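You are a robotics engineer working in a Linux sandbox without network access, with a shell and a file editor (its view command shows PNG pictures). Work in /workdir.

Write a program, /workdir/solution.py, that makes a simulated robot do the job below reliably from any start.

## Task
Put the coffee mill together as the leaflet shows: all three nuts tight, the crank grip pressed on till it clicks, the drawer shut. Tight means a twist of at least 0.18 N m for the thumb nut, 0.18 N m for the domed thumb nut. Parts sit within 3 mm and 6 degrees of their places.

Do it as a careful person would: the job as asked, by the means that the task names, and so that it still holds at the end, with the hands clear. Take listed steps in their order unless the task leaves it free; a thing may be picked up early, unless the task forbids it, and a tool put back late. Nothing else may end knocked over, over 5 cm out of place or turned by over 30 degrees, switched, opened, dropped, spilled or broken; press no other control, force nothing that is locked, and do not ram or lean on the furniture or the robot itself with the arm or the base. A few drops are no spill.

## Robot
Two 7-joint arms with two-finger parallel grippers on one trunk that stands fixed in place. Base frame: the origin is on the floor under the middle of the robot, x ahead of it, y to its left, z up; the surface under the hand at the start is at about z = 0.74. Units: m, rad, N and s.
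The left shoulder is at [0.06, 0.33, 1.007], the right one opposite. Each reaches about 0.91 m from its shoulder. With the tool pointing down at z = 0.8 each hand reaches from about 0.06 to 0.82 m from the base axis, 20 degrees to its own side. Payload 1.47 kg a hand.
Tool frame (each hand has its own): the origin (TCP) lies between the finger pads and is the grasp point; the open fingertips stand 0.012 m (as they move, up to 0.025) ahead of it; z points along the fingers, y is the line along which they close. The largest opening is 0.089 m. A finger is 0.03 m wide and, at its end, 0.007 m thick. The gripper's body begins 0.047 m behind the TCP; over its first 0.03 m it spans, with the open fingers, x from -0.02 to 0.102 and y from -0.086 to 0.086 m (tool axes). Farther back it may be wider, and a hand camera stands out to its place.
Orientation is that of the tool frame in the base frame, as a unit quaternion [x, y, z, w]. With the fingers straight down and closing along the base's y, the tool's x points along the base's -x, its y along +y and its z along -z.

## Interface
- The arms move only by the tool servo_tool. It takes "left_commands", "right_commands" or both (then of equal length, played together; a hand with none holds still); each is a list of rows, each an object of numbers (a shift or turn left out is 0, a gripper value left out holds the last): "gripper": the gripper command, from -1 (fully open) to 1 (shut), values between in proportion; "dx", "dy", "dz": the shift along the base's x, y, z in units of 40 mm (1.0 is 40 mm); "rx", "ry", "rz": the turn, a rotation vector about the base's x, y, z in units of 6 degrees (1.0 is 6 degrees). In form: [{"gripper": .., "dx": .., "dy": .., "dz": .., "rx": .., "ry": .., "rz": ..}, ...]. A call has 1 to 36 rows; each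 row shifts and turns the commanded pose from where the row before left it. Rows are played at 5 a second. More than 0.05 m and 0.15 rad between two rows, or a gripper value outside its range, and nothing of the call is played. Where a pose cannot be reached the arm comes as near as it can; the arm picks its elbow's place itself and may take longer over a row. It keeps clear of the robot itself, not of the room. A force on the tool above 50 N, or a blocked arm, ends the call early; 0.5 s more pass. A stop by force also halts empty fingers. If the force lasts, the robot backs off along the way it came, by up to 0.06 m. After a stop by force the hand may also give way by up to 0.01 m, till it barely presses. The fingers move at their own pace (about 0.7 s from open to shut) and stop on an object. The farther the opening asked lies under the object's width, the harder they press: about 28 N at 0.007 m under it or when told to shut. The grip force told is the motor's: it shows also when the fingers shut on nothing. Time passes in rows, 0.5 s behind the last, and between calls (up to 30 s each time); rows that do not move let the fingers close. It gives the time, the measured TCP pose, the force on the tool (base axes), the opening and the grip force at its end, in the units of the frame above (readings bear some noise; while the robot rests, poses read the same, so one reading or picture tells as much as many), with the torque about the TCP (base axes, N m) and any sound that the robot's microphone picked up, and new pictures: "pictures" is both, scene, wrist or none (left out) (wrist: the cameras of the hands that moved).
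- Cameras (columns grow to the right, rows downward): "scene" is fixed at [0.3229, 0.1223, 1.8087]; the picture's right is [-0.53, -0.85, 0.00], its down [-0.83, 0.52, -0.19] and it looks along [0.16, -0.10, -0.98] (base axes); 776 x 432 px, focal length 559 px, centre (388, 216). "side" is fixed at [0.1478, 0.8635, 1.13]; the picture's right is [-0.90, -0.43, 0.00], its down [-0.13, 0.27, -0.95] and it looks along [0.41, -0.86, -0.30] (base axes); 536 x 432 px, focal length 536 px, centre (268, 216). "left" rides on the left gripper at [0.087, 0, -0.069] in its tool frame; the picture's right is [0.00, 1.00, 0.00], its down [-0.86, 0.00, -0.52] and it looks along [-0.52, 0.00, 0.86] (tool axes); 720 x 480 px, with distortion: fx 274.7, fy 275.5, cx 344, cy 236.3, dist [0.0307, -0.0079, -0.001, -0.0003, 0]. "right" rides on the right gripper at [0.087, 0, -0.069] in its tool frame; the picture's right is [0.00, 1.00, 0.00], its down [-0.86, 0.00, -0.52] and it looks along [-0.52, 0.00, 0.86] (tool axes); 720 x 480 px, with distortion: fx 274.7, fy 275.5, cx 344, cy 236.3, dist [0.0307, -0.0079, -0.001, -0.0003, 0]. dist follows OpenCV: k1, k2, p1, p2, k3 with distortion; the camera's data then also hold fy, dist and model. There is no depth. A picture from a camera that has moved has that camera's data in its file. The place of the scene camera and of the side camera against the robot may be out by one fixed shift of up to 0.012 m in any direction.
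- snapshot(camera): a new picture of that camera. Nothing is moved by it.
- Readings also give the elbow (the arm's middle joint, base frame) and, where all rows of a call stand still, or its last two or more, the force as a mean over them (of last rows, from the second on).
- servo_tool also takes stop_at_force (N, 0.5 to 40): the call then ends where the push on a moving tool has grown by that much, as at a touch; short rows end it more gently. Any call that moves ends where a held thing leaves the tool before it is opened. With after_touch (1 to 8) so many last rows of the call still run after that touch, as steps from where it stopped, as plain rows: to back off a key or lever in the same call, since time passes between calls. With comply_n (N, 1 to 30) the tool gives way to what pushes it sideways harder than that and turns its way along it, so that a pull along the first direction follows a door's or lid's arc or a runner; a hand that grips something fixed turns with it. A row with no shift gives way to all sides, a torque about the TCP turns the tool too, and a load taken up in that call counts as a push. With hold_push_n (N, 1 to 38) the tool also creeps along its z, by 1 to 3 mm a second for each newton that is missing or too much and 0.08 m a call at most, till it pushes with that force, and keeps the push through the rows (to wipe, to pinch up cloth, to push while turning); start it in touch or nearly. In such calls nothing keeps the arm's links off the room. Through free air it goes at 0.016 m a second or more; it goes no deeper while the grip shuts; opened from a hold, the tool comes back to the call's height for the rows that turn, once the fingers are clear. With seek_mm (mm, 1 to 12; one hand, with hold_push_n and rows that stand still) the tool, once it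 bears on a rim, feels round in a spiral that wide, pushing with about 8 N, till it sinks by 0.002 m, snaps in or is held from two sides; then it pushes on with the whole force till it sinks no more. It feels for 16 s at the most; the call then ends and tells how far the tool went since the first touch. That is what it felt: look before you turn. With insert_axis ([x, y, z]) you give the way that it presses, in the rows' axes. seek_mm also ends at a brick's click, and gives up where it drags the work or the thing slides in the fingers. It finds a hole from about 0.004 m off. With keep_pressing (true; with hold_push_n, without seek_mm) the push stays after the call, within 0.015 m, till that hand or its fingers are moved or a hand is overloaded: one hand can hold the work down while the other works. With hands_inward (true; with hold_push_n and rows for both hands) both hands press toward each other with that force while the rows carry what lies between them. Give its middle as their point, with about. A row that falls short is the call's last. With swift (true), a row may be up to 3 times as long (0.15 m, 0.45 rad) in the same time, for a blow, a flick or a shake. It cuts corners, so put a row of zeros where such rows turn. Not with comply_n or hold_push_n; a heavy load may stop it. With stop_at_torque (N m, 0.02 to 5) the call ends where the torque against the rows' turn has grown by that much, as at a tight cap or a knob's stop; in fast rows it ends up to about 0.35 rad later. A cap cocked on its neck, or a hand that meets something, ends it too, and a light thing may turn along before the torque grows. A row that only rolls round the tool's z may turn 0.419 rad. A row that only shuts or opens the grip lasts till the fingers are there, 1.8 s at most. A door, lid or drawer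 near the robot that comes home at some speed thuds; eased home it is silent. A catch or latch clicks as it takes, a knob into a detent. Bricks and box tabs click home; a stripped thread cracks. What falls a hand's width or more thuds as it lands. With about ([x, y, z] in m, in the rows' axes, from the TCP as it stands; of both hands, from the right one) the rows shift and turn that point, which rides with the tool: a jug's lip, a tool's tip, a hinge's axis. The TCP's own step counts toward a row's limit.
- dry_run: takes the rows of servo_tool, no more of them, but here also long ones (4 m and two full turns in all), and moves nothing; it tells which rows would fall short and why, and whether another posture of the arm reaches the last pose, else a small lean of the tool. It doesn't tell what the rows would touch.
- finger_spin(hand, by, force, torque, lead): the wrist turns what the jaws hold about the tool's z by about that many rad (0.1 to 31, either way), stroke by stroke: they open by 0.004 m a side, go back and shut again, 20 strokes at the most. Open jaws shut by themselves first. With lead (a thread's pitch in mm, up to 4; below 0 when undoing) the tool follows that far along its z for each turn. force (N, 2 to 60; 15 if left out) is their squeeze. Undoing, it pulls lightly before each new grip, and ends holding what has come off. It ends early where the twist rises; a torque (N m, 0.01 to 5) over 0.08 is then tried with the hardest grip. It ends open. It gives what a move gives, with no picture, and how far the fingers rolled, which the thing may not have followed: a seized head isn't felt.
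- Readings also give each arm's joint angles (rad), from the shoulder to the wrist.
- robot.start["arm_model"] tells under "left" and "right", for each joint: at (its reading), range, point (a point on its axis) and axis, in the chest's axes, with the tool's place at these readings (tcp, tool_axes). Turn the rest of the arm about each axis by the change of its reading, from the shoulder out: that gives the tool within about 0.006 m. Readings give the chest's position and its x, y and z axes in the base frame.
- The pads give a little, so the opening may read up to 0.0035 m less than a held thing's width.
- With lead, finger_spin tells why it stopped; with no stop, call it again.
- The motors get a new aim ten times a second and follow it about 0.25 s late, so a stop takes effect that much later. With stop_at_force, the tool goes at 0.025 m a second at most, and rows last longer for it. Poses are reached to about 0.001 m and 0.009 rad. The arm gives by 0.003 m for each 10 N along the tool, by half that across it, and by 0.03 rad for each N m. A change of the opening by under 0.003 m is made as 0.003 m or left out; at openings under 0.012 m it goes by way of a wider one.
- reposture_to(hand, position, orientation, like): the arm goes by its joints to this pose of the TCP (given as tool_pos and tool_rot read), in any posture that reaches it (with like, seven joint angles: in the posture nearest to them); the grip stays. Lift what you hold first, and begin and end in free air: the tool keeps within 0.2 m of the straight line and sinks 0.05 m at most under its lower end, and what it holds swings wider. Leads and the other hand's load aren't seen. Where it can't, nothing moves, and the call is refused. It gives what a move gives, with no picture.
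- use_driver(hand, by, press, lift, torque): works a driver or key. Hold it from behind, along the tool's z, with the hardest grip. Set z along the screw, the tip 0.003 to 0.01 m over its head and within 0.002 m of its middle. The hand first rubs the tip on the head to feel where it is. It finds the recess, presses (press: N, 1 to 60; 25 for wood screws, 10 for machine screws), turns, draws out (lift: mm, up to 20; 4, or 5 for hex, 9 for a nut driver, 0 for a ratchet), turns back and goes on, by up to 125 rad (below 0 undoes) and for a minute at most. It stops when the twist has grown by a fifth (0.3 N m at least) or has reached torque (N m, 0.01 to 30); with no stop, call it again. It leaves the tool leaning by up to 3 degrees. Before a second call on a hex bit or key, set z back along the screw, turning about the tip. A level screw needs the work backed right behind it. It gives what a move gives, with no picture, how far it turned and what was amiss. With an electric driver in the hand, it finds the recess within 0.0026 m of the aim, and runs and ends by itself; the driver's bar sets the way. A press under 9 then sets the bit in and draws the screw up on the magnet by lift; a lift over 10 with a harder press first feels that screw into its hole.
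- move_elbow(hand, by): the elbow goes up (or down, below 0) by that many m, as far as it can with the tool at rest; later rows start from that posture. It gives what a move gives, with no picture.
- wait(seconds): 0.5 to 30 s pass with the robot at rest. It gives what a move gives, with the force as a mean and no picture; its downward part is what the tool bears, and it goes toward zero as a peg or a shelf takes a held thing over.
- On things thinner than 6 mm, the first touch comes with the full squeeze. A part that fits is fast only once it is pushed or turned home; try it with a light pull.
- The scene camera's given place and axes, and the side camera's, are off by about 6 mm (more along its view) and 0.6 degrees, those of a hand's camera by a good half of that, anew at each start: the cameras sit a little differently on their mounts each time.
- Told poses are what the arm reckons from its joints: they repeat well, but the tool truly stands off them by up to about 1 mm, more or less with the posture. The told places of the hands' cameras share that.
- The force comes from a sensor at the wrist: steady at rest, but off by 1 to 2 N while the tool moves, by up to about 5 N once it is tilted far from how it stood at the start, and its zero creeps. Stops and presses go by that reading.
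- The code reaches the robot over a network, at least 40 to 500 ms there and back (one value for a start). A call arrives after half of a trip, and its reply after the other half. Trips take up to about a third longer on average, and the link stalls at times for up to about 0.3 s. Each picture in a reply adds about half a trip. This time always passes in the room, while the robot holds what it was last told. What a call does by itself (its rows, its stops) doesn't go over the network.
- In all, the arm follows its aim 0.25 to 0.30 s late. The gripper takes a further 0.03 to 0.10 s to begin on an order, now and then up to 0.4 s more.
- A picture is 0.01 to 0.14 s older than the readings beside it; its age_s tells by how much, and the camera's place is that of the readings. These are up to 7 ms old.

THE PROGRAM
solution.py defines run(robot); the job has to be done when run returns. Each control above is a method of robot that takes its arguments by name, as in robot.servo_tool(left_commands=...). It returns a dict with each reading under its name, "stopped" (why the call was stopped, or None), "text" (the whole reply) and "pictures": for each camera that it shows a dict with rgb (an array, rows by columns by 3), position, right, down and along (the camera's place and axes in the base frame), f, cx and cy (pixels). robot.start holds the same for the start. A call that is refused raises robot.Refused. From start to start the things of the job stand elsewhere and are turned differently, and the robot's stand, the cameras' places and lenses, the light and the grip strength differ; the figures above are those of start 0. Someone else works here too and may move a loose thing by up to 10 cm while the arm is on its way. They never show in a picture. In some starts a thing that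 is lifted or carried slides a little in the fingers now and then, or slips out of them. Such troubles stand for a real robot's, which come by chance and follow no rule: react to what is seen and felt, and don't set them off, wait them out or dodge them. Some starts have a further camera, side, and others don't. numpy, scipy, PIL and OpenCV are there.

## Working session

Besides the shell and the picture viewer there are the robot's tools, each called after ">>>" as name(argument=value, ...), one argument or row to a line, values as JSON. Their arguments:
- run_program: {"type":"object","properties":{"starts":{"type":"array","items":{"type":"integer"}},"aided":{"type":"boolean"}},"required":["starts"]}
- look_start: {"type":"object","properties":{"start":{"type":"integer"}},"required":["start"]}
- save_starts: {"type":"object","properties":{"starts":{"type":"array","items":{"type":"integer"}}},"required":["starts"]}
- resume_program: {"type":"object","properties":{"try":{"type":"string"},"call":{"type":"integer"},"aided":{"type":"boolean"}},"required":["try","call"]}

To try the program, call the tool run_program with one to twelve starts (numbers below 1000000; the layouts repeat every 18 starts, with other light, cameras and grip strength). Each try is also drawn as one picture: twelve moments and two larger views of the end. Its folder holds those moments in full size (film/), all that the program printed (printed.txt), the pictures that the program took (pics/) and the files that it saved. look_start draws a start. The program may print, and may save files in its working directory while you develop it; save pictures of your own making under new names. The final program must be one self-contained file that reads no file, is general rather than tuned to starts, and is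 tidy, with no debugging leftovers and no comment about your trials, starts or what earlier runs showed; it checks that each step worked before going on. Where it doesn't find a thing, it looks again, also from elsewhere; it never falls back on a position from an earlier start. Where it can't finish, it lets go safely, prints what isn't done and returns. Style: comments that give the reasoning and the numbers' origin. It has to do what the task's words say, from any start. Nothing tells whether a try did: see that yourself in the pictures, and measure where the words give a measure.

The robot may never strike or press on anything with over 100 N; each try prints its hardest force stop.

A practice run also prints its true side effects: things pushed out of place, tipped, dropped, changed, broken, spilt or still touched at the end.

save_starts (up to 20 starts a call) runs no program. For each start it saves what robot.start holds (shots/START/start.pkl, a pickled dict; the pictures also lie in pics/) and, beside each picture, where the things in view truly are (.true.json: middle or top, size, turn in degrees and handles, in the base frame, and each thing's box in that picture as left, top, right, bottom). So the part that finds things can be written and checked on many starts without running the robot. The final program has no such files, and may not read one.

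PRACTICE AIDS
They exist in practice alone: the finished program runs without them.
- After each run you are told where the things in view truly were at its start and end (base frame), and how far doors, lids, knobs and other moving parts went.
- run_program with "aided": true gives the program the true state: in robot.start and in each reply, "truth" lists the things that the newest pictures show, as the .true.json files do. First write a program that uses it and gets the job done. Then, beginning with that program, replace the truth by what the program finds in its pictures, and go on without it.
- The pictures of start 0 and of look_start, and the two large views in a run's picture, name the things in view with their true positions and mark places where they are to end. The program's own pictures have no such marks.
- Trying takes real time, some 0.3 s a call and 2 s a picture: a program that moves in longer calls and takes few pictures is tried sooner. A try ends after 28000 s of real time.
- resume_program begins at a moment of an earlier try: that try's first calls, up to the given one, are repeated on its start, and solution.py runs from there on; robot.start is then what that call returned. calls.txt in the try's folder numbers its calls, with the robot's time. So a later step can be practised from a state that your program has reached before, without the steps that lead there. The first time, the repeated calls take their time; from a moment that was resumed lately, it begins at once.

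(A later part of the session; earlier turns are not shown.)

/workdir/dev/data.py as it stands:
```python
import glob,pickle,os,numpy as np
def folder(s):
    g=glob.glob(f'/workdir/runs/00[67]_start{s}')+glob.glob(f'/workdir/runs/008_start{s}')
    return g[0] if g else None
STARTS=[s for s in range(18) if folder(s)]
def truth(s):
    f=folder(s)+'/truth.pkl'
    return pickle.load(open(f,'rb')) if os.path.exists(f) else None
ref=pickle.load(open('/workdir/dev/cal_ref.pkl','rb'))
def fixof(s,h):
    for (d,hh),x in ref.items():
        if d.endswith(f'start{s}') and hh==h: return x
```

```bash
cd /workdir; cat src/d_find.py; cat dev/hook.py dev/trace.py dev/mk.sh dev/lg.sh
```

```text
# ---------------------------------------------------------------- finding things

def agreement(thing, views, others, blur, offsets):
    """How the thing agrees with the views at each of some shifts of it.

    Gives the summed agreement of the edge directions (-1 to 1 each, 0 by chance), their number,
    and a factor for the colours that goes down to a fifth where they are all wrong.
    """
    def looked_up(view, image, points):
        seen = carry(inverse(view.pose), points).T.astype(np.float32)[:, :, None] \
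            + (offsets @ view.pose[:3, :3]).T.astype(np.float32)[:, None]
        depth = seen[2].clip(0.01)
        columns, rows = (seen[k] / depth * float(view.focal[k]) + float(view.centre[k]) for k in (0, 1))
        return cv2.remap(image, columns, rows, cv2.INTER_LINEAR, borderMode=cv2.BORDER_REPLICATE)

    edges, colours, edge_count, colour_count = np.zeros(len(offsets)), np.zeros(len(offsets)), 0, 0
    others = (*others, *thing.parts)
    for view, part in itertools.product(views, thing.parts):
        pixels = round(blur * view.scale(thing.middle)) or 0.7
        points, normals = visible_edges(view, part, others, max(2.5, 2 * pixels))
        if len(points) < 5:
            continue
        edges += np.einsum("npk,nk->p", looked_up(view, view.field(pixels), points), doubled(normals))
        edge_count += len(points)
        points, materials = visible_skin(view, part, others)
        for material in set(materials):
            colours += looked_up(view, view.likeness(material), points[materials == material]).sum(0)
        colour_count += len(points)
    return edges, edge_count, 0.2 + 0.8 * colours / (colour_count + 1)


def match(thing, views, others):
    """How sure it is that the thing is there: over 0.3 as a rule if it is, under 0.25 if not."""
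    edges, count, colour = agreement(thing, views, others, 0, np.zeros((1, 3)))
    return edges[0] / (count + 25) * colour[0]      # the 25 keeps a few lucky points from scoring well


def steadiness(thing, others):
    """1 for a thing that rests, down to a half for one that would float, sink in or topple."""
    points = thing.skin
    gaps = np.min([points[:, 2] - TABLE] + [other.distance(points) + (other.distance(points) > 5 * MM)
                                           for other in others], 0)
    gap = np.percentile(gaps, 0.3)
    touching = points[gaps < max(gap, 0) + 1.5 * MM, :2] / MM
    overhang = -cv2.pointPolygonTest(cv2.convexHull(touching.astype(np.float32)), tuple(points[:, :2].mean(0) / MM), True)
    return 0.5 + 0.5 / (1 + (gap / (3 * MM)) ** 2 + (max(overhang, 0) / 5) ** 2)


def headings(step):
    return [turn(Z, angle * DEG) for angle in np.arange(0, 360, step)]


def postures(kind):
    """The ways in which a thing may rest: flat, propped on an edge, on its side or upside down."""
    def leaning(angle, step):
        return [around @ turn(Y, angle * DEG) for around in headings(step)]

    if kind == "spindle":       # lying, it rests on its cone and its tip
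        return [np.eye(4)] + leaning(93, 6) + leaning(98, 6)
    if kind in ("ring", "washer", "bush"):
        return [np.eye(4)] + leaning(20, 60) + leaning(50, 40) + leaning(90, 20)[:9]
    if kind in ("nut", "dome", "grip"):
        return leaning(0, 360) + leaning(25, 60) + leaning(55, 36) + leaning(90, 22.5) + leaning(130, 45) \
            + leaning(180, 360)
    if kind == "crank":
        slants = [np.eye(4)] + [turn(axis, side * DEG) for axis in (25 * X, 9 * Y) for side in (-1, 1)]
        return [around @ slant for around in headings(6) for slant in slants]
    if kind == "leaflet":       # it faces the robot
        return [turn(Z, angle * DEG) for angle in range(-130, -49, 4)]
    return headings(6)[:30 if kind in ("hopper", "small board") else 60]


# For each kind a patch that tells it: material, middle and radius (mm). But for the boards and
# the leaflet the patch has a roundish outline from whichever side it is seen.
MARKS = {
    "body": ("walnut", (0, 0, 86), 26), "hopper": ("red", (0, 0, 48), 39), "drawer": ("beech", (0, 10, 36), 46),
    "spindle": ("steel", (0, 0, 13), 15), "crank": ("steel", (0, 0, 14), 11), "ring": ("ceramic", (0, 0, 18), 23),
    "washer": ("black", (0, 0, 5), 19), "grip": ("beech", (0, 0, 20), 15), "dome": ("steel", (0, 0, 12), 12),
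    "nut": ("brass", (0, 0, 11), 12.5), "bush": ("white", (0, 0, 7), 9),
    "big board": ("grey", (0, 0, 8), 130), "small board": ("grey", (0, 0, 8), 95),
    "leaflet": ("paper", (0, 170, 70), 130),
}
MAP_CELL = 3 * MM
MAP = grid(np.arange(0.22, 1.05, MAP_CELL), np.arange(-0.65, 0.8, MAP_CELL), [TABLE])[:, :, 0]


def from_above(view, height, hiding):
    """The pixels of the map's places at a height, and which of them the view shows past the hiding things."""
    hidden = np.zeros(view.outside.shape, np.uint8)
    for thing in hiding:
        cv2.fillConvexPoly(hidden, cv2.convexHull(view.project(thing.skin).astype(np.int32)), 1)
    pixels = view.project(MAP + height * Z)
    return pixels, view.shows(MAP + height * Z) & (sample(hidden, pixels) == 0)


def roundness(view, points, radius):
    """How well the edges round each point run in a ring of that radius."""
    sizes = radius * view.focal[0] / carry(inverse(view.pose), points)[:, 2].clip(0.08, 0.8)
    steps = np.rint(np.log(sizes) / math.log(1.25)).astype(int)
    result = np.zeros(len(points))
    for step in np.unique(steps):
        result[steps == step] = sample(view.rings(1.25 ** step), view.project(points[steps == step]))
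    return result


def likely_places(kind, views, known, count, region, floor):
    """The places in a region of the map, at the floor's height, where most views show the kind's patch."""
    material, mark, radius = MARKS[kind]
    hiding = [thing for thing in known if "board" not in thing.kind or "board" in kind]
    heights = floor - TABLE + mark[2] * MM + np.array([0, 8] if radius < 50 else [0]) * MM      # also on a board
    colour, ring, seen = np.zeros((3, len(heights), *MAP.shape[:2]))
    for view, (k, height) in itertools.product(views, enumerate(heights)):
        pixels, shown = from_above(view, height, hiding)
        colour[k] += sample(view.likeness(material), pixels) * shown
        ring[k, shown] += roundness(view, MAP[shown] + height * Z, radius * MM) if radius < 50 else 1
        seen[k] += shown
    blur = 0.6 * radius * MM / MAP_CELL
    heat = (ndimage.gaussian_filter(region * colour / (seen + 1), (0, blur, blur)) * ring / (seen + 1)).max(0)
    peaks = np.argwhere((heat == ndimage.maximum_filter(heat, int(radius / 2.5) + 3)) & (heat > 0.1 * heat.max()))
    return MAP[tuple(peaks[np.argsort(-heat[tuple(peaks.T)])[:count]].T)] + (floor - TABLE) * Z


def wood_colour(views):
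    """The colour of the table: it is what most of the yellower pixels on the map show."""
    points = MAP[::2, ::2].reshape(-1, 3)
    colours = np.vstack([sample(view.light, view.project(points[view.shows(points)])) for view in views]) + 1e-3
    yellow = np.log(colours[:, 1] / colours[:, 2])
    return np.median(colours[yellow > np.percentile(yellow, (10, 90)).mean()], 0)


def table_maps(views):
    """Which places of the map show bare wood, and which lie on the table at all."""
    wood, seen = np.zeros((2, *MAP.shape[:2]))
    for view in views:
        pixels, shown = from_above(view, 0, [])
        wood += sample(view.likeness("wood"), pixels) * shown
        seen += shown
    bare = ndimage.binary_opening(ndimage.median_filter(wood / (seen + 0.3), 5) > 0.35, iterations=4)
    patches, _ = ndimage.label(bare)
    large = bare & (np.bincount(patches.ravel())[patches] > 1000)
    if not large.any():
        raise Trouble("the table doesn't show")
    top = cv2.fillConvexPoly(np.zeros(bare.shape, np.uint8), cv2.convexHull(np.argwhere(large.T).astype(np.int32)), 1)
    return bare, top > 0


def overlaps(thing, others):
    """Whether the thing would reach into another one, by more than a fit may be off."""
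    inner = carry(thing.pose, thing.shape.skin[:500] - 2 * MM * thing.shape.skin_out[:500])
    return any((other.distance(inner) < -1 * MM).mean() > 0.06 for other in others)


def twins(thing):
    """The thing's pose, and the one that is most easily taken for it."""
    if thing.shape.turned:
        return [thing.pose, thing.pose @ thing.shape.flip]
    return [thing.pose, thing.pose @ shift(THROW * MM, 0, 0) @ turn(Z, 180 * DEG)][:2 if thing.kind == "crank" else 1]


def footing(thing):
    """The place under the thing's patch, low enough that the thing is still tried at its own height."""
    mark = carry(thing.pose, np.array(MARKS[thing.kind][1]) * MM)
    return np.r_[mark[:2], max(TABLE, thing.skin[:, 2].min() - 8 * MM)]


def shifts(reach, step, levels=(0,)):
    span = np.arange(-reach, reach + 1, step)
    return grid(span, span, levels).reshape(-1, 3) * MM


def best_shift(thing, views, known, blur, offsets):
    """The thing at the one of the shifts that agrees best with the views, after its score."""
    edges, count, colour = agreement(thing, views, known, blur, offsets)
    scores = (edges - 0.04 * count) * colour
    return scores.max(), thing.at(shift(offsets[scores.argmax()]) @ thing.pose)


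def best_first(pairs):
    return sorted(pairs, key=lambda pair: -pair[0])


def search(thing, place, views, known, tries=4, hunches=()):
    """How well the thing matches in its best pose near a place that it may rest on, and the thing there."""
    _, mark, radius = MARKS[thing.kind]
    # reach and step of the shifts (mm), heights that it may rest on, blur to bridge the steps
    reach, step, levels, blur = (150, 10, [0], 6) if radius > 50 else (28, 4, [0, 8], 2.2) if radius > 25 \
        else (9, 3, [0, 4, 8, 15], 1.3)
    offsets = shifts(reach, step, levels)
    shown = [view.shows(place + mark[2] * MM * Z + offsets).mean() for view in views]
    ranks = np.argsort([-share / norm(view.pose[:3, 3] - place) for share, view in zip(shown, views)])
    views = [views[k] for k in ranks[:8 if radius > 50 else 5] if shown[k] > 0.1]
    if not views:
        return 0, thing
    known = [other for other in known if norm(other.middle - place) < other.shape.radius + 0.15 + reach * MM]
    guesses = []
    for posture in postures(thing.kind):
        centre, lowest = carry(posture, np.array(mark) * MM), carry(posture, thing.shape.skin)[:, 2].min()
        pose = shift(place - (centre[0], centre[1], lowest)) @ posture
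        guesses.append(best_shift(thing.at(pose), views[:6 if radius > 50 else 4], known, blur, offsets))
    fitted = []
    for level in [guess for _, guess in best_first(guesses)[:tries]] + [thing.at(pose) for pose in hunches]:
        fitted.append((fit([level], views, known, (2 * blur, blur, 0.7), doubt((step, step, 1), (0.3, 0.3, 15))), level))
        if radius < 50 and thing.kind != "body":
            free = thing.at(level.pose)
            fitted.append((0.93 * fit([free], views, known, (1.5, 0.7), doubt(5, 15)), free))
    fitted = best_first((max(evidence, 1) * steadiness(guess, known), guess) for evidence, guess in fitted
                        if not overlaps(guess, known))
    return (match(fitted[0][1], views, known), fitted[0][1]) if fitted else (0, thing)


SURE, LIKELY, FAINT = 0.42, 0.27, 0.14      # matches: no need to go on, enough from close by, worth a closer look


def seek(thing, views, known, region, floor=TABLE):
    """The thing at its likeliest places in a region of the map, each after its match, best first."""
    found = [(0, thing)]
    for place in likely_places(thing.kind, views, known, 12 if MARKS[thing.kind][2] < 25 else 3, region, floor):
        found.append(search(thing, place, views, known))
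        if found[-1][0] > SURE:
            break
    return best_first(found)


LEVEL = doubt((5, 5, 0.2), (0.05, 0.05, 4))     # what is known beforehand of a thing that stands on the table


def trace(thing, views, known):
    """Like search, for a thing that stands level and has at most been pushed by 0.12 m and turned a little."""
    guesses = [best_shift(thing.at(thing.pose @ turn(Z, angle * DEG)), views, known, 4, shifts(120, 6))
               for angle in range(-40, 41, 5)]
    fitted = best_first((fit([guess], views, known, (6, 3, 1), LEVEL), guess) for _, guess in best_first(guesses)[:4])
    return match(fitted[0][1], views, known), fitted[0][1]


def openness(body, views, known):
    """How much the body's front looks like the drawer's slot: it has edges, and is darker than the wall beside it."""
    edges, count, _ = agreement(body, views, known, 0, np.zeros((1, 3)))
    slot, wall = (carry(body.pose, grid(xs, [-62.5], range(16, 50, 3)).reshape(-1, 3) * MM)
                  for xs in (range(-38, 39, 4), (-58, -54, -50, 50, 54, 58)))
    front = max(views, key=lambda view: -unit(carry(inverse(body.pose), view.pose[:3, 3]))[1])
    slot, wall = (np.median(sample(front.light, front.project(points)).sum(-1)) + 1e-3 for points in (slot, wall))
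    return math.log(wall / slot) + 0.04 * (edges[0] - 0.15 * count)


def fit_held(part, grasp, views):
    """How a held part sits in the fingers, from pictures of their own camera: its match, and the grasp."""
    views, start = [view.from_tool() for view in views], inverse(grasp)
    pads = (finger_reach(views[0].width) - 6 * MM) * Z
    # The pads centre the part and square it up; it can only slide between them, and swing about their line.
    lever = np.eye(6)
    lever[:3, 3:] = np.cross(pads - start[:3, 3], np.eye(3))
    prior = lever.T @ doubt((1.5, 0.7, 1.5), (1, 4, 2.5)) @ lever
    fitted = []
    for slide, swing_by in [(0, 0), (5, 0), (-4, 0), (0, 12), (0, -12)]:
        guess = part.at(shift(pads + slide * MM * Z) @ turn(Y, swing_by * DEG) @ shift(-pads) @ start)
        fitted.append((fit([guess], views, (), (2.5, 1.2, 0.7), prior) * (0.85 if slide or swing_by else 1), guess))
    best = best_first(fitted)[0][1]
    return match(best, views, ()), inverse(best.pose)


# ---- dev hook
import pickle, time, os, traceback
np.set_printoptions(precision=4, suppress=True, linewidth=200)
_T0 = time.process_time()
_STATE = {'t': 0, 'n': 0, 'truth': {}, 'calls': 0, 'bench': None}
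def log(*a):
    with open('log.txt', 'a') as f: f.write(f"[{_STATE['calls']} {_STATE['t']:.0f}s] " + ' '.join(map(str, a)) + '\n')
_KIND = {'coffee mill body':'body','burr spindle':'spindle','ring burr':'ring','red hopper':'hopper','white bush':'bush','thrust washer':'washer','crank':'crank','grounds drawer':'drawer','thumb nut':'nut','domed thumb nut':'dome','crank grip':'grip','coffee mill leaflet':'leaflet'}
def _kind(t):
    if t['name'] == 'grey drying board': return 'big board' if max(t['size']) > 0.3 else 'small board'
    return _KIND.get(t['name'])
class _Spy:
    def __init__(s, r): s.r = r; s.start = r.start; s.Refused = r.Refused; _STATE['last'] = None
    def __getattr__(s, name):
        def call(**kw):
            _STATE['calls'] += 1
            o = getattr(s.r, name)(**kw)
            if 't' in o: _STATE['t'] = o['t']
            if name == 'snapshot':
                _STATE['last'] = o['pictures'][kw['camera']]; _STATE['truth'] = o.get('truth') or []
            odd = {k: v for k, v in o.items() if k not in ('text', 'pictures', 'truth', 't') and not k.startswith(('left_', 'right_', 'chest')) and 'joints allow' not in k and v and 'asked' not in str(v)}
            if odd: log('   !', name, str(odd)[:330])
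            return o
        return call
_look = Arm.look
def _dump_look(arm):
    v = _look(arm); v.number = _STATE['n']; _STATE['n'] += 1; b = _STATE['bench']
    pic = dict(_STATE['last']); pic['rgb'] = cv2.imencode('.png', pic['rgb'])[1]
    pickle.dump(dict(pic=pic, hand=arm.name, width=arm.width, mount=arm.eye.mount, wood=arm.eye.wood, tool=arm.tool, joints=arm.joints, truth=_STATE['truth'], call=_STATE['calls'],
                     label=_STATE.get('label'), held=arm.part and arm.part.kind, grasp=arm.grasp, things=[(t.kind, t.pose) for t in b.things]), open(f'v{v.number:03d}.pkl', 'wb'))
    return v
Arm.look = _dump_look
_init = Bench.__init__
def _init2(s, robot): _STATE['bench'] = s; _init(s, robot)
Bench.__init__ = _init2
def verr(thing):
    T = [t for t in _STATE['truth'] if _kind(t) == thing.kind]
    if not T: return f'{thing.middle} lean {lean(thing.pose)/DEG:.0f}'
    t = min(T, key=lambda t: norm(thing.middle - t['centre']))
    return f"err {np.round((thing.middle - t['centre']) * 1000, 1)} lean {lean(thing.pose)/DEG:.0f}/{t['tilt']}" + ('' if thing.shape.turned else f" yaw {wrap(heading(thing.pose)/DEG - t['yaw'], 360):.1f}")
RESUME = None
def _wrap(cls, name, after=None, before=None):
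    f = getattr(cls, name)
    def g(*a, **k):
        if before: before(*a, **k)
        try: r = f(*a, **k)
        except Trouble as e:
            if not hasattr(e, 'seen'): e.seen = 1; log('TROUBLE in', name, e)
            raise
        if after: after(r, *a, **k)
        return r
    setattr(cls, name, g)
def _label(name):
    def f(s, *a, **k): _STATE['label'] = (name, next((x.kind for x in a if isinstance(x, Thing)), None))
    return f
def _mm(v): return np.round(np.array(v) * 1000, 1)
def _desc(arm, t): return f"{arm.name[0]} t{np.degrees(norm(swing(t))):.0f} s{Posture(arm.shoulder,t).spin/DEG:.0f}"
_search = search
def search(thing, place, views, known, tries=4, hunches=()):
    r = _search(thing, place, views, known, tries, hunches)
    if tries > 4: log('  close', thing.kind, f'{r[0]:.2f}', verr(r[1]))
    return r
_fit_held = fit_held
def fit_held(part, grasp, views):
    r = _fit_held(part, grasp, views); d = difference(inverse(r[1]), inverse(grasp)); _STATE['held'] = f'held {r[0]:.2f} {_mm(d[:3])} {np.round(d[3:]/DEG,1)}'
    return r
def _rel(a, b):
    T = [[t for t in _STATE['truth'] if _kind(t) == x.kind] for x in (a, b)]
    if not all(T): return ''
    ta, tb = (min(t, key=lambda t: norm(x.middle - t['centre'])) for t, x in zip(T, (a, b)))
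    return f"rel {_mm((a.middle - ta['centre']) - (b.middle - tb['centre']))}"
_wrap(Job, 'survey', lambda r, s: log('survey', ' | '.join(f'{t.kind} {_mm(t.middle).round()}' for t in s.things), 'cpu', round(time.process_time() - _T0)), _label('survey'))
_wrap(Job, 'locate', None, _label('locate'))
_wrap(Job, 'orient_mill', lambda r, s: log('  mill', _mm(s.mill.pose[:2, 3]), verr(s.mill)), _label('orient'))
_wrap(Job, 'choose', lambda c, s, part, g, here, there: log('  plan', part.kind, _desc(s.arms[c[0]], here.way(c)[0] @ g.frames[c[1]]), '>', _desc(s.arms[c[0]], there.way(c)[0] @ g.frames[c[1]]), f'{here.costs[c]:.0f}+{there.costs[c]:.0f}+{g.costs[c[1]]:.0f}'))
_wrap(Job, 'pick', lambda arm, s, *a: log('  picked w', _mm(arm.width), 'F', arm.force), _label('pick'))
_wrap(Job, 'put', lambda r, s, arm, pose, o: log('  put', _mm(pose[:3, 3]), f'lean {lean(pose)/DEG:.0f}', _STATE.get('held')), _label('put'))
_wrap(Job, 'sight', lambda r, s, arm, base: log('  sight', _STATE['held'], verr(arm.part), '| base', verr(base), _rel(arm.part, base)), _label('sight'))
_wrap(Job, 'work_in', lambda r, s, arm, pose: log('  work_in', r, _mm(arm.part.pose[:3, 3] - pose[:3, 3]), 'F', arm.force))
_wrap(Job, 'is_seated', lambda r, s, part, *a: log('  seated', r, part.kind, verr(part), '| mill', verr(s.mill)), _label('seated'))
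_wrap(Job, 'screw', lambda r, s, *a: log('  screwed'))
_wrap(Job, 'swing_round', lambda r, s, *a: log('  stroke', round(r[1] / DEG)))
_wrap(Job, 'fork_crank', lambda r, s: log('  fork', _desc(s.right, s.right.tool), s.right.joints.round(2)))
for _n in ('line_up', 'mount', 'install', 'fetch', 'locate_mill', 'look_round', 'descend', 'press_grip', 'install_drawer', 'place_body', 'put_aside', 'back_off'): _wrap(Job, _n)
_send = Arm.send
def _send2(arm, steps, width=None, **o):
    before = arm.tool; r = _send(arm, steps, width, **o)
    if 'seek_mm' in o or 'hold_push_n' in o or r or (len(steps) == 1 and steps[0][5] == -2 * DEG):
        log('    .', ','.join(o), r, _mm(arm.tool[:3, 3] - before[:3, 3]), f'z {arm.tool[2,3]*1000:.1f}', 'F', arm.force, 'Tz', arm.torque[2], f'w {arm.width*1000:.1f}')
    return r
Arm.send = _send2
_reaches = Arm.reaches
Arm.reaches = lambda arm, poses: _reaches(arm, poses)
def _save(job, k):
    th = lambda t: (t.kind, t.pose)
    pickle.dump(dict(k=k, things=[th(t) for t in job.things], riders=[th(t) for t in job.mill.riders], eyes=[a.eye.__dict__ for a in job.arms], bare=job.bare, top=job.top), open(f'state{k:02d}.pkl', 'wb'))
def run(robot):
    job = Job(_Spy(robot)); first = 0; steps = job.steps()
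    if RESUME:
        D = pickle.load(open(RESUME, 'rb')); first = D['k']; mk = lambda l: [Thing(k, job.shapes[k], p) for k, p in l]
        riders = mk(D['riders']); job.things = riders + mk(D['things']); job.mill = [t for t in job.things if t.kind == 'body'][0]; job.bare, job.top = D['bare'], D['top']
        for a, e in zip(job.arms, D['eyes']): a.eye.__dict__.update(e)
        job.views = [job.left.look()]
    for k, (name, *call) in enumerate(steps):
        if k < first:
            for x in call:
                if any(x is r for r in riders): job.note(x, True)
            continue
        if k: _save(job, k)
        log('STEP', k, name, 'cpu', round(time.process_time() - _T0))
        if k > globals().get('LAST', 99): break
        try: job.persist(*call)
        except Trouble as e: log('GAVE UP', e); print('gave up', name); break
        except Exception: log(traceback.format_exc()); raise
    else: print('done')
    job.persist(job.back_off); log('END cpu', round(time.process_time() - _T0))
cd /workdir
if [ "$1" = final ]; then cat src/*.py > solution.py; else cat src/*.py dev/hook.py dev/${1:-trace}.py > solution.py; fi
python -c "import ast;ast.parse(open('/workdir/solution.py').read())"; wc -l solution.py
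d=$(ls -d /workdir/runs/${1:-*}* | tail -1); grep -v "${2:-xxxx}" $d/log.txt | cut -c1-240; tail -1 $d/calls.txt | cut -c1-100; tail -5 $d/printed.txt | cut -c1-300
```

```bash
cd /workdir; ls runs | tail -5; sh dev/lg.sh 027_start3 | head -70; cat dev/v.py
```

```text
026_start8
026_start9
027_start0
027_start1
027_start3
[0 0s] STEP 0 find the parts cpu 6
[28 60s] survey body [603.  98. 791.] | hopper [ 541. -295.  772.] | leaflet [817.  32. 873.] | big board [ 522. -203.  748.] | small board [565. 366. 741.] | drawer [624. 410. 768.] | ring [576. -43. 758.] | washer [ 575. -167.  752.] | nu
[28 60s] STEP 1 stand the body ready cpu 115
[34 108s]   mill [602.7  98.5] err [-1.4  1.5 -0.1] lean 0/0 yaw 0.3
[35 108s]   plan body l t0 s-79 > l t0 s-58 0+0+1
[46 125s]   picked w 46.8 F [-0.1  0.2 -7.5]
[52 133s]     . stop_at_force True [ -0.2  -0.1 -21.8] z 839.0 F [-0.5 -0.2 -7.3] Tz 0.01 w 46.8
[54 135s]   put [490. 115. 740.] lean 0 held 0.48 [0.4 0.2 0.2] [-0.   0.2  0.1]
[59 145s]   mill [490.6 113.9] err [-1.4  0.9 -0.2] lean 0/0 yaw 0.7
[59 145s] STEP 2 fit the spindle cpu 118
[65 160s]   close spindle 0.43 err [-0.9  1.6 -0.4] lean 0/0
[66 160s]   plan spindle l t0 s4 > l t0 s-16 0+0+0
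[77 183s]   picked w 9.2 F [-0.3  0.2 -1. ]
[80 187s]   sight held 0.32 [-0.1  0.3  0.4] [-0.1  0.7 -0.1] err [-2.2  1.3 -1. ] lean 0/0 | base err [-1.   0.1  0.1] lean 0/0 yaw 0.5 rel [-1.2  1.2 -1.1]
[86 192s]   sight held 0.32 [-0.1 -0.   0.7] [ 0.   0.7 -0. ] err [-3.2  2.2 -1.7] lean 1/0 | base err [-1.3  0.2  0.2] lean 0/0 yaw 0.6 rel [-1.8  2.  -1.9]
[90 197s]     . stop_at_force True [ -0.1   0.4 -17.7] z 890.4 F [-0.2  0.7  0.6] Tz 0.0 w 9.2
[90 197s]   work_in True [ 0.5  0.5 -1.4] F [-0.2  0.7  0.6]
[96 209s]   seated True spindle err [-2.9  0.8 -0.1] lean 0/0 | mill err [-1.9  0.7 -0. ] lean 0/0 yaw 0.5
[96 209s] STEP 3 fit the ring cpu 127
[103 223s]   close ring 0.66 err [-2.4  0.6 -1.2] lean 180/0
[103 223s] TROUBLE in fetch there is no place to set the ring down
[119 260s]   seated False ring err [-2.4  0.6 -1.2] lean 180/0 | mill err [0.1 1.2 0.5] lean 0/0 yaw 0.7
[126 275s]   close ring 0.66 err [-1.   1.   0.1] lean 0/0
[128 284s]   plan ring l t30 s74 > l t30 s20 1+3+2
[138 300s]   picked w 50.4 F [-0.4 -0.3 -1.2]
[141 305s]   sight held 0.39 [-0.   0.3 -0.2] [ 0.1 -0.5 -0.1] err [-1.3  0.2 -0.1] lean 0/0 | base err [-1.2  0.3  0.4] lean 0/0 yaw 0.7 rel [-0.1 -0.1 -0.5]
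[147 314s]   sight held 0.33 [-0.4  0.2  0.3] [-0.2 -0.2 -0.5] err [-1.8  0.6 -1.4] lean 0/1 | base err [-1.1  0.8 -0.3] lean 0/0 yaw 0.7 rel [-0.7 -0.2 -1.1]
[149 316s]     . stop_at_force True [ 0.7  0.3 -2.2] z 868.1 F [-0.7  0.1  0. ] Tz 0.01 w 50.4
[150 321s]    ! servo_tool {'stopped': 'stopped in row 3 (left hand): it sank and bears again, or is held from two sides; the commanded pose is now the measured one', 'the left tool went since the first touch': [-0.0006, 0.0003, -0.0113], '
[150 321s] TROUBLE in work_in stopped in row 3 (left hand): it sank and bears again, or is held from two sides; the commanded pose is now the measured one
[168 358s]     . stop_at_force True [  1.1   0.3 -20.4] z 776.6 F [-0.5 -0.3  0.1] Tz 0.04 w 50.4
[170 361s]   put [433. 283. 740.] lean 0 held 0.37 [ 0.  -0.   0.2] [0.1 0.6 0.2]
[176 374s]   seated False ring err [-2.  0.  0.] lean 0/0 | mill err [-1.6  1.  -0.5] lean 0/0 yaw 0.5
[183 389s]   close ring 0.59 err [-2.1  0.8 -1. ] lean 180/0
[183 389s] TROUBLE in fetch there is no place to set the ring down
[197 422s]   seated False ring err [-2.1  0.8 -1. ] lean 180/0 | mill err [-1.5  1.2 -0.5] lean 0/0 yaw 0.5
[204 439s]   close ring 0.64 err [-1.7  0.7 -1.3] lean 180/0
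[204 439s] TROUBLE in fetch there is no place to set the ring down
[217 473s]   seated False ring err [-1.7  0.7 -1.3] lean 180/0 | mill err [-1.5  1.  -0.4] lean 0/0 yaw 0.6
[224 490s]   close ring 0.62 err [-1.7  1.  -1.1] lean 180/0
[224 490s] TROUBLE in fetch there is no place to set the ring down
[240 530s]   seated False ring err [-1.7  1.  -1.1] lean 180/0 | mill err [-1.8  0.9 -0.2] lean 0/0 yaw 0.5
[247 541s]   close ring 0.60 err [-2.2  0.7 -1.4] lean 180/0
[247 541s] TROUBLE in fetch there is no place to set the ring down
[247 541s] GAVE UP it went wrong six times
[250 549s] END cpu 163
250 549.4 s servo_tool
Trouble: there is no place to set the ring down
Trouble: there is no place to set the ring down
Trouble: there is no place to set the ring down
Trouble: there is no place to set the ring down
gave up fit the ring
import sys,glob,pickle,time,os
sys.path.insert(0,'/workdir/dev')
from data import *
for f in sorted(glob.glob('/workdir/src/[a-z]_*.py')): exec(compile(open(f).read(),f,'exec'))
KIND={'coffee mill body':'body','burr spindle':'spindle','ring burr':'ring','red hopper':'hopper','white bush':'bush','thrust washer':'washer','crank':'crank','grounds drawer':'drawer','thumb nut':'nut','domed thumb nut':'dome','crank grip':'grip','coffee mill leaflet':'leaflet'}
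def kind_of(t):
    if t['name']=='grey drying board': return 'big board' if max(t['size'])>0.3 else 'small board'
    return KIND.get(t['name'])
def eyes_of(s,cal=True):
    E={}
    for h in HANDS:
        E[h]=Eye(); f=fixof(s,h)
        if cal and f is not None: E[h].mount=shift(f[:3])@turn(f[3:])
    return E
def loadview(f,E):
    pic,tr,last=pickle.load(open(f,'rb'))
    h=min(HANDS,key=lambda h:norm(np.array(last[h+'_tool_pos'])-pic['position']))
    v=View(pic,E[h],last[h+'_gripper_width']); v.hand=h; v.truth=tr; v.last=last; v.name=os.path.basename(f)[:-4]; return v
def survey(s,E): return [loadview(f'{folder(s)}/s{k}_{h}.pkl',E) for k in (0,1,3,4) for h in HANDS]
def setwood(E,V):
    for h in HANDS:
        px=np.vstack([v.light[~v.outside&~v.fingers][::7] for v in V if v.eye is E[h]])
        m=(px[:,0]>1.3*px[:,1])&(px[:,1]>1.4*px[:,2])&(px[:,0]<3*px[:,1])
        E[h].wood=np.median(px[m],0).astype(np.float32)
def draw(v,things,c=None,half=None,out=400,others=(),gam=0.42):
    c=v.project(things[0].middle) if c is None else c
    half=half or max(14,things[0].shape.radius*1.15*v.focal[0]/carry(inverse(v.pose),things[0].middle)[2])
    sc=out/(2*half); M=np.array([[sc,0,out/2-sc*c[0]],[0,sc,out/2-sc*c[1]]])
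    im=cv2.warpAffine(((v.light/v.eye.wood*[0.5,0.3,0.13]*1.2).clip(0,1)**gam*255).astype(np.uint8)[:,:,::-1].copy(),M,(out,out),flags=cv2.INTER_CUBIC)
    for t in things:
        p,n=visible_edges(v,t,[o for o in (*things,*others) if o is not t],2)
        for q in v.project(p)@M[:,:2].T+M[:,2]: cv2.circle(im,(int(q[0]*16),int(q[1]*16)),10,(0,255,0),-1,cv2.LINE_AA,4)
    return im
def stack(ims,cols):
    H=max(i.shape[0] for i in ims);W=max(i.shape[1] for i in ims)
    ims=[cv2.copyMakeBorder(i,0,H-i.shape[0]+2,0,W-i.shape[1]+2,0) for i in ims]
    while len(ims)%cols: ims.append(ims[0]*0)
    return np.vstack([np.hstack(ims[i:i+cols]) for i in range(0,len(ims),cols)])
def truepose(t,shape):
    k=kind_of(t); R=turn(Z,t['yaw']*DEG)
    if k=='leaflet': return shift(t['centre'][:2],TABLE)@R@shift(0,-0.0965,0)
    if 'board' in k:
        if (t['size'][0]>t['size'][1]): R=R@turn(Z,90*DEG)
        return shift(t['centre'][:2],TABLE)@R
    return shift(t['centre'])@R@shift(-shape.middle)
def shapes():
    src=open('/workdir/src/b_shapes.py').read(); f='/tmp/shapes.pkl'
    if os.path.exists(f):
        a,b=pickle.load(open(f,'rb'))
        if a==src:
            S={}
            for k,d in b.items(): S[k]=Shape.__new__(Shape); S[k].__dict__=d
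            return S
    S=make_shapes(); pickle.dump((src,{k:s.__dict__ for k,s in S.items()}),open(f,'wb')); return S
S=shapes()
def closeups(s,E,t):
    n=t['name'].replace(' ','_'); fs=sorted(glob.glob(f"{folder(s)}/c_{n}_*_[01].pkl"))
    fs=[f for f in fs if os.path.basename(f)[len(n)+3:].split('_')[0].lstrip('-').isdigit() and abs(int(os.path.basename(f)[len(n)+3:].split('_')[0])-t['centre'][1]*1000)<2]
    return [loadview(f,E) for f in fs]
def true_thing(t,V):
    # the truth gives no direction of tilt: try some
    k=kind_of(t); sh=S[k]; th=Thing(k,sh,truepose(t,sh))
    if t['tilt']>1 and 'board' not in k:
        best=None
        for a in np.arange(0,360,15 if t['tilt']<170 else 360)*DEG:
            R=turn([math.cos(a),math.sin(a),0],t['tilt']*DEG); R=R@turn(Z,t['yaw']*DEG); R=R@turn(Z,wrap(t['yaw']*DEG-heading(R)))
            c=th.at(shift(t['centre'])@R@shift(-sh.middle)); sc=[]
            for v in V:
                p,n=visible_edges(v,c)
                if len(p)>8: sc.append(edge_offsets(v,p,n,1.5)[1].mean())
            if sc and (best is None or np.mean(sc)>best[0]): best=(np.mean(sc),c)
        th=best[1]
    return th
def perr(k,a,b):
    sh=S[k]; d=norm(carry(a,sh.middle)-carry(b,sh.middle))*1000
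    if sh.turned:
        c=a[:3,2]@b[:3,2]; c=abs(c) if k in('ring','washer','bush') else c
        return d,math.acos(min(1,c))/DEG
    return d,min(norm(difference(a@turn(Z,q),b)[3:])/DEG for q in ((0,np.pi) if k in('hopper','small board') else (0,)))
def edge_offsets(v,p,n,spread):
    o,c=edges_across(v,p,n,int(2.5*spread)+1); m=c*np.exp(-0.5*(o/spread)**2); b=np.arange(len(p)),m.argmax(1); return o[b],m[b]
def level(th,z):
    p=th.pose; th.pose=shift(p[0,3],p[1,3],z)@turn(Z,heading(p))
def rundir(n):
    return sorted(glob.glob(f'/workdir/runs/{n}*'))[-1]
def load(d,ns=None,E=None,cal=True):
    # views that the hook dumped; each has .d, the dump
    E=E or {h:Eye() for h in HANDS}; V=[]
    for f in (sorted(glob.glob(d+'/v[0-9]*.pkl')) if ns is None else [f'{d}/v{n:03d}.pkl' for n in ns]):
        D=pickle.load(open(f,'rb')); D['pic']['rgb']=cv2.imdecode(D['pic']['rgb'],1); e=E[D['hand']]
        if cal: e.mount,e.wood=D['mount'],D['wood']
        v=View(D['pic'],e,D['width']); v.d=D; V.append(v)
    return V
def labels(d):
    return [pickle.load(open(f,'rb'))['label'] for f in sorted(glob.glob(d+'/v[0-9]*.pkl'))]
def raw(v): return v.d['pic']['rgb'][:,:,::-1]
def tr_of(d): return pickle.load(open(d+'/truth.pkl','rb'))
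def terr(th,T):
    c=[t for t in T if kind_of(t)==th.kind]
    if not c: return None,None
    t=min(c,key=lambda t:norm(th.middle-t['centre']))
    if th.kind=='leaflet': return t,(norm(th.pose[:2,3]-truepose(t,th.shape)[:2,3])*1000,wrap(heading(th.pose)/DEG-t['yaw'],360))
    d=norm((th.middle-t['centre'])*(1,1,'board' not in th.kind))*1000
    if th.shape.turned:
        l=lean(th.pose)/DEG; l=min(l,180-l) if th.kind in('ring','washer','bush') else l
        return t,(d,l-t['tilt'])
    return t,(d,wrap(heading(th.pose)/DEG-t['yaw'],90 if 'board' in th.kind else 180 if th.kind=='hopper' else 360))
RUN26=sorted(glob.glob('/workdir/runs/026_*'),key=lambda d:int(d.split('start')[1]))
```

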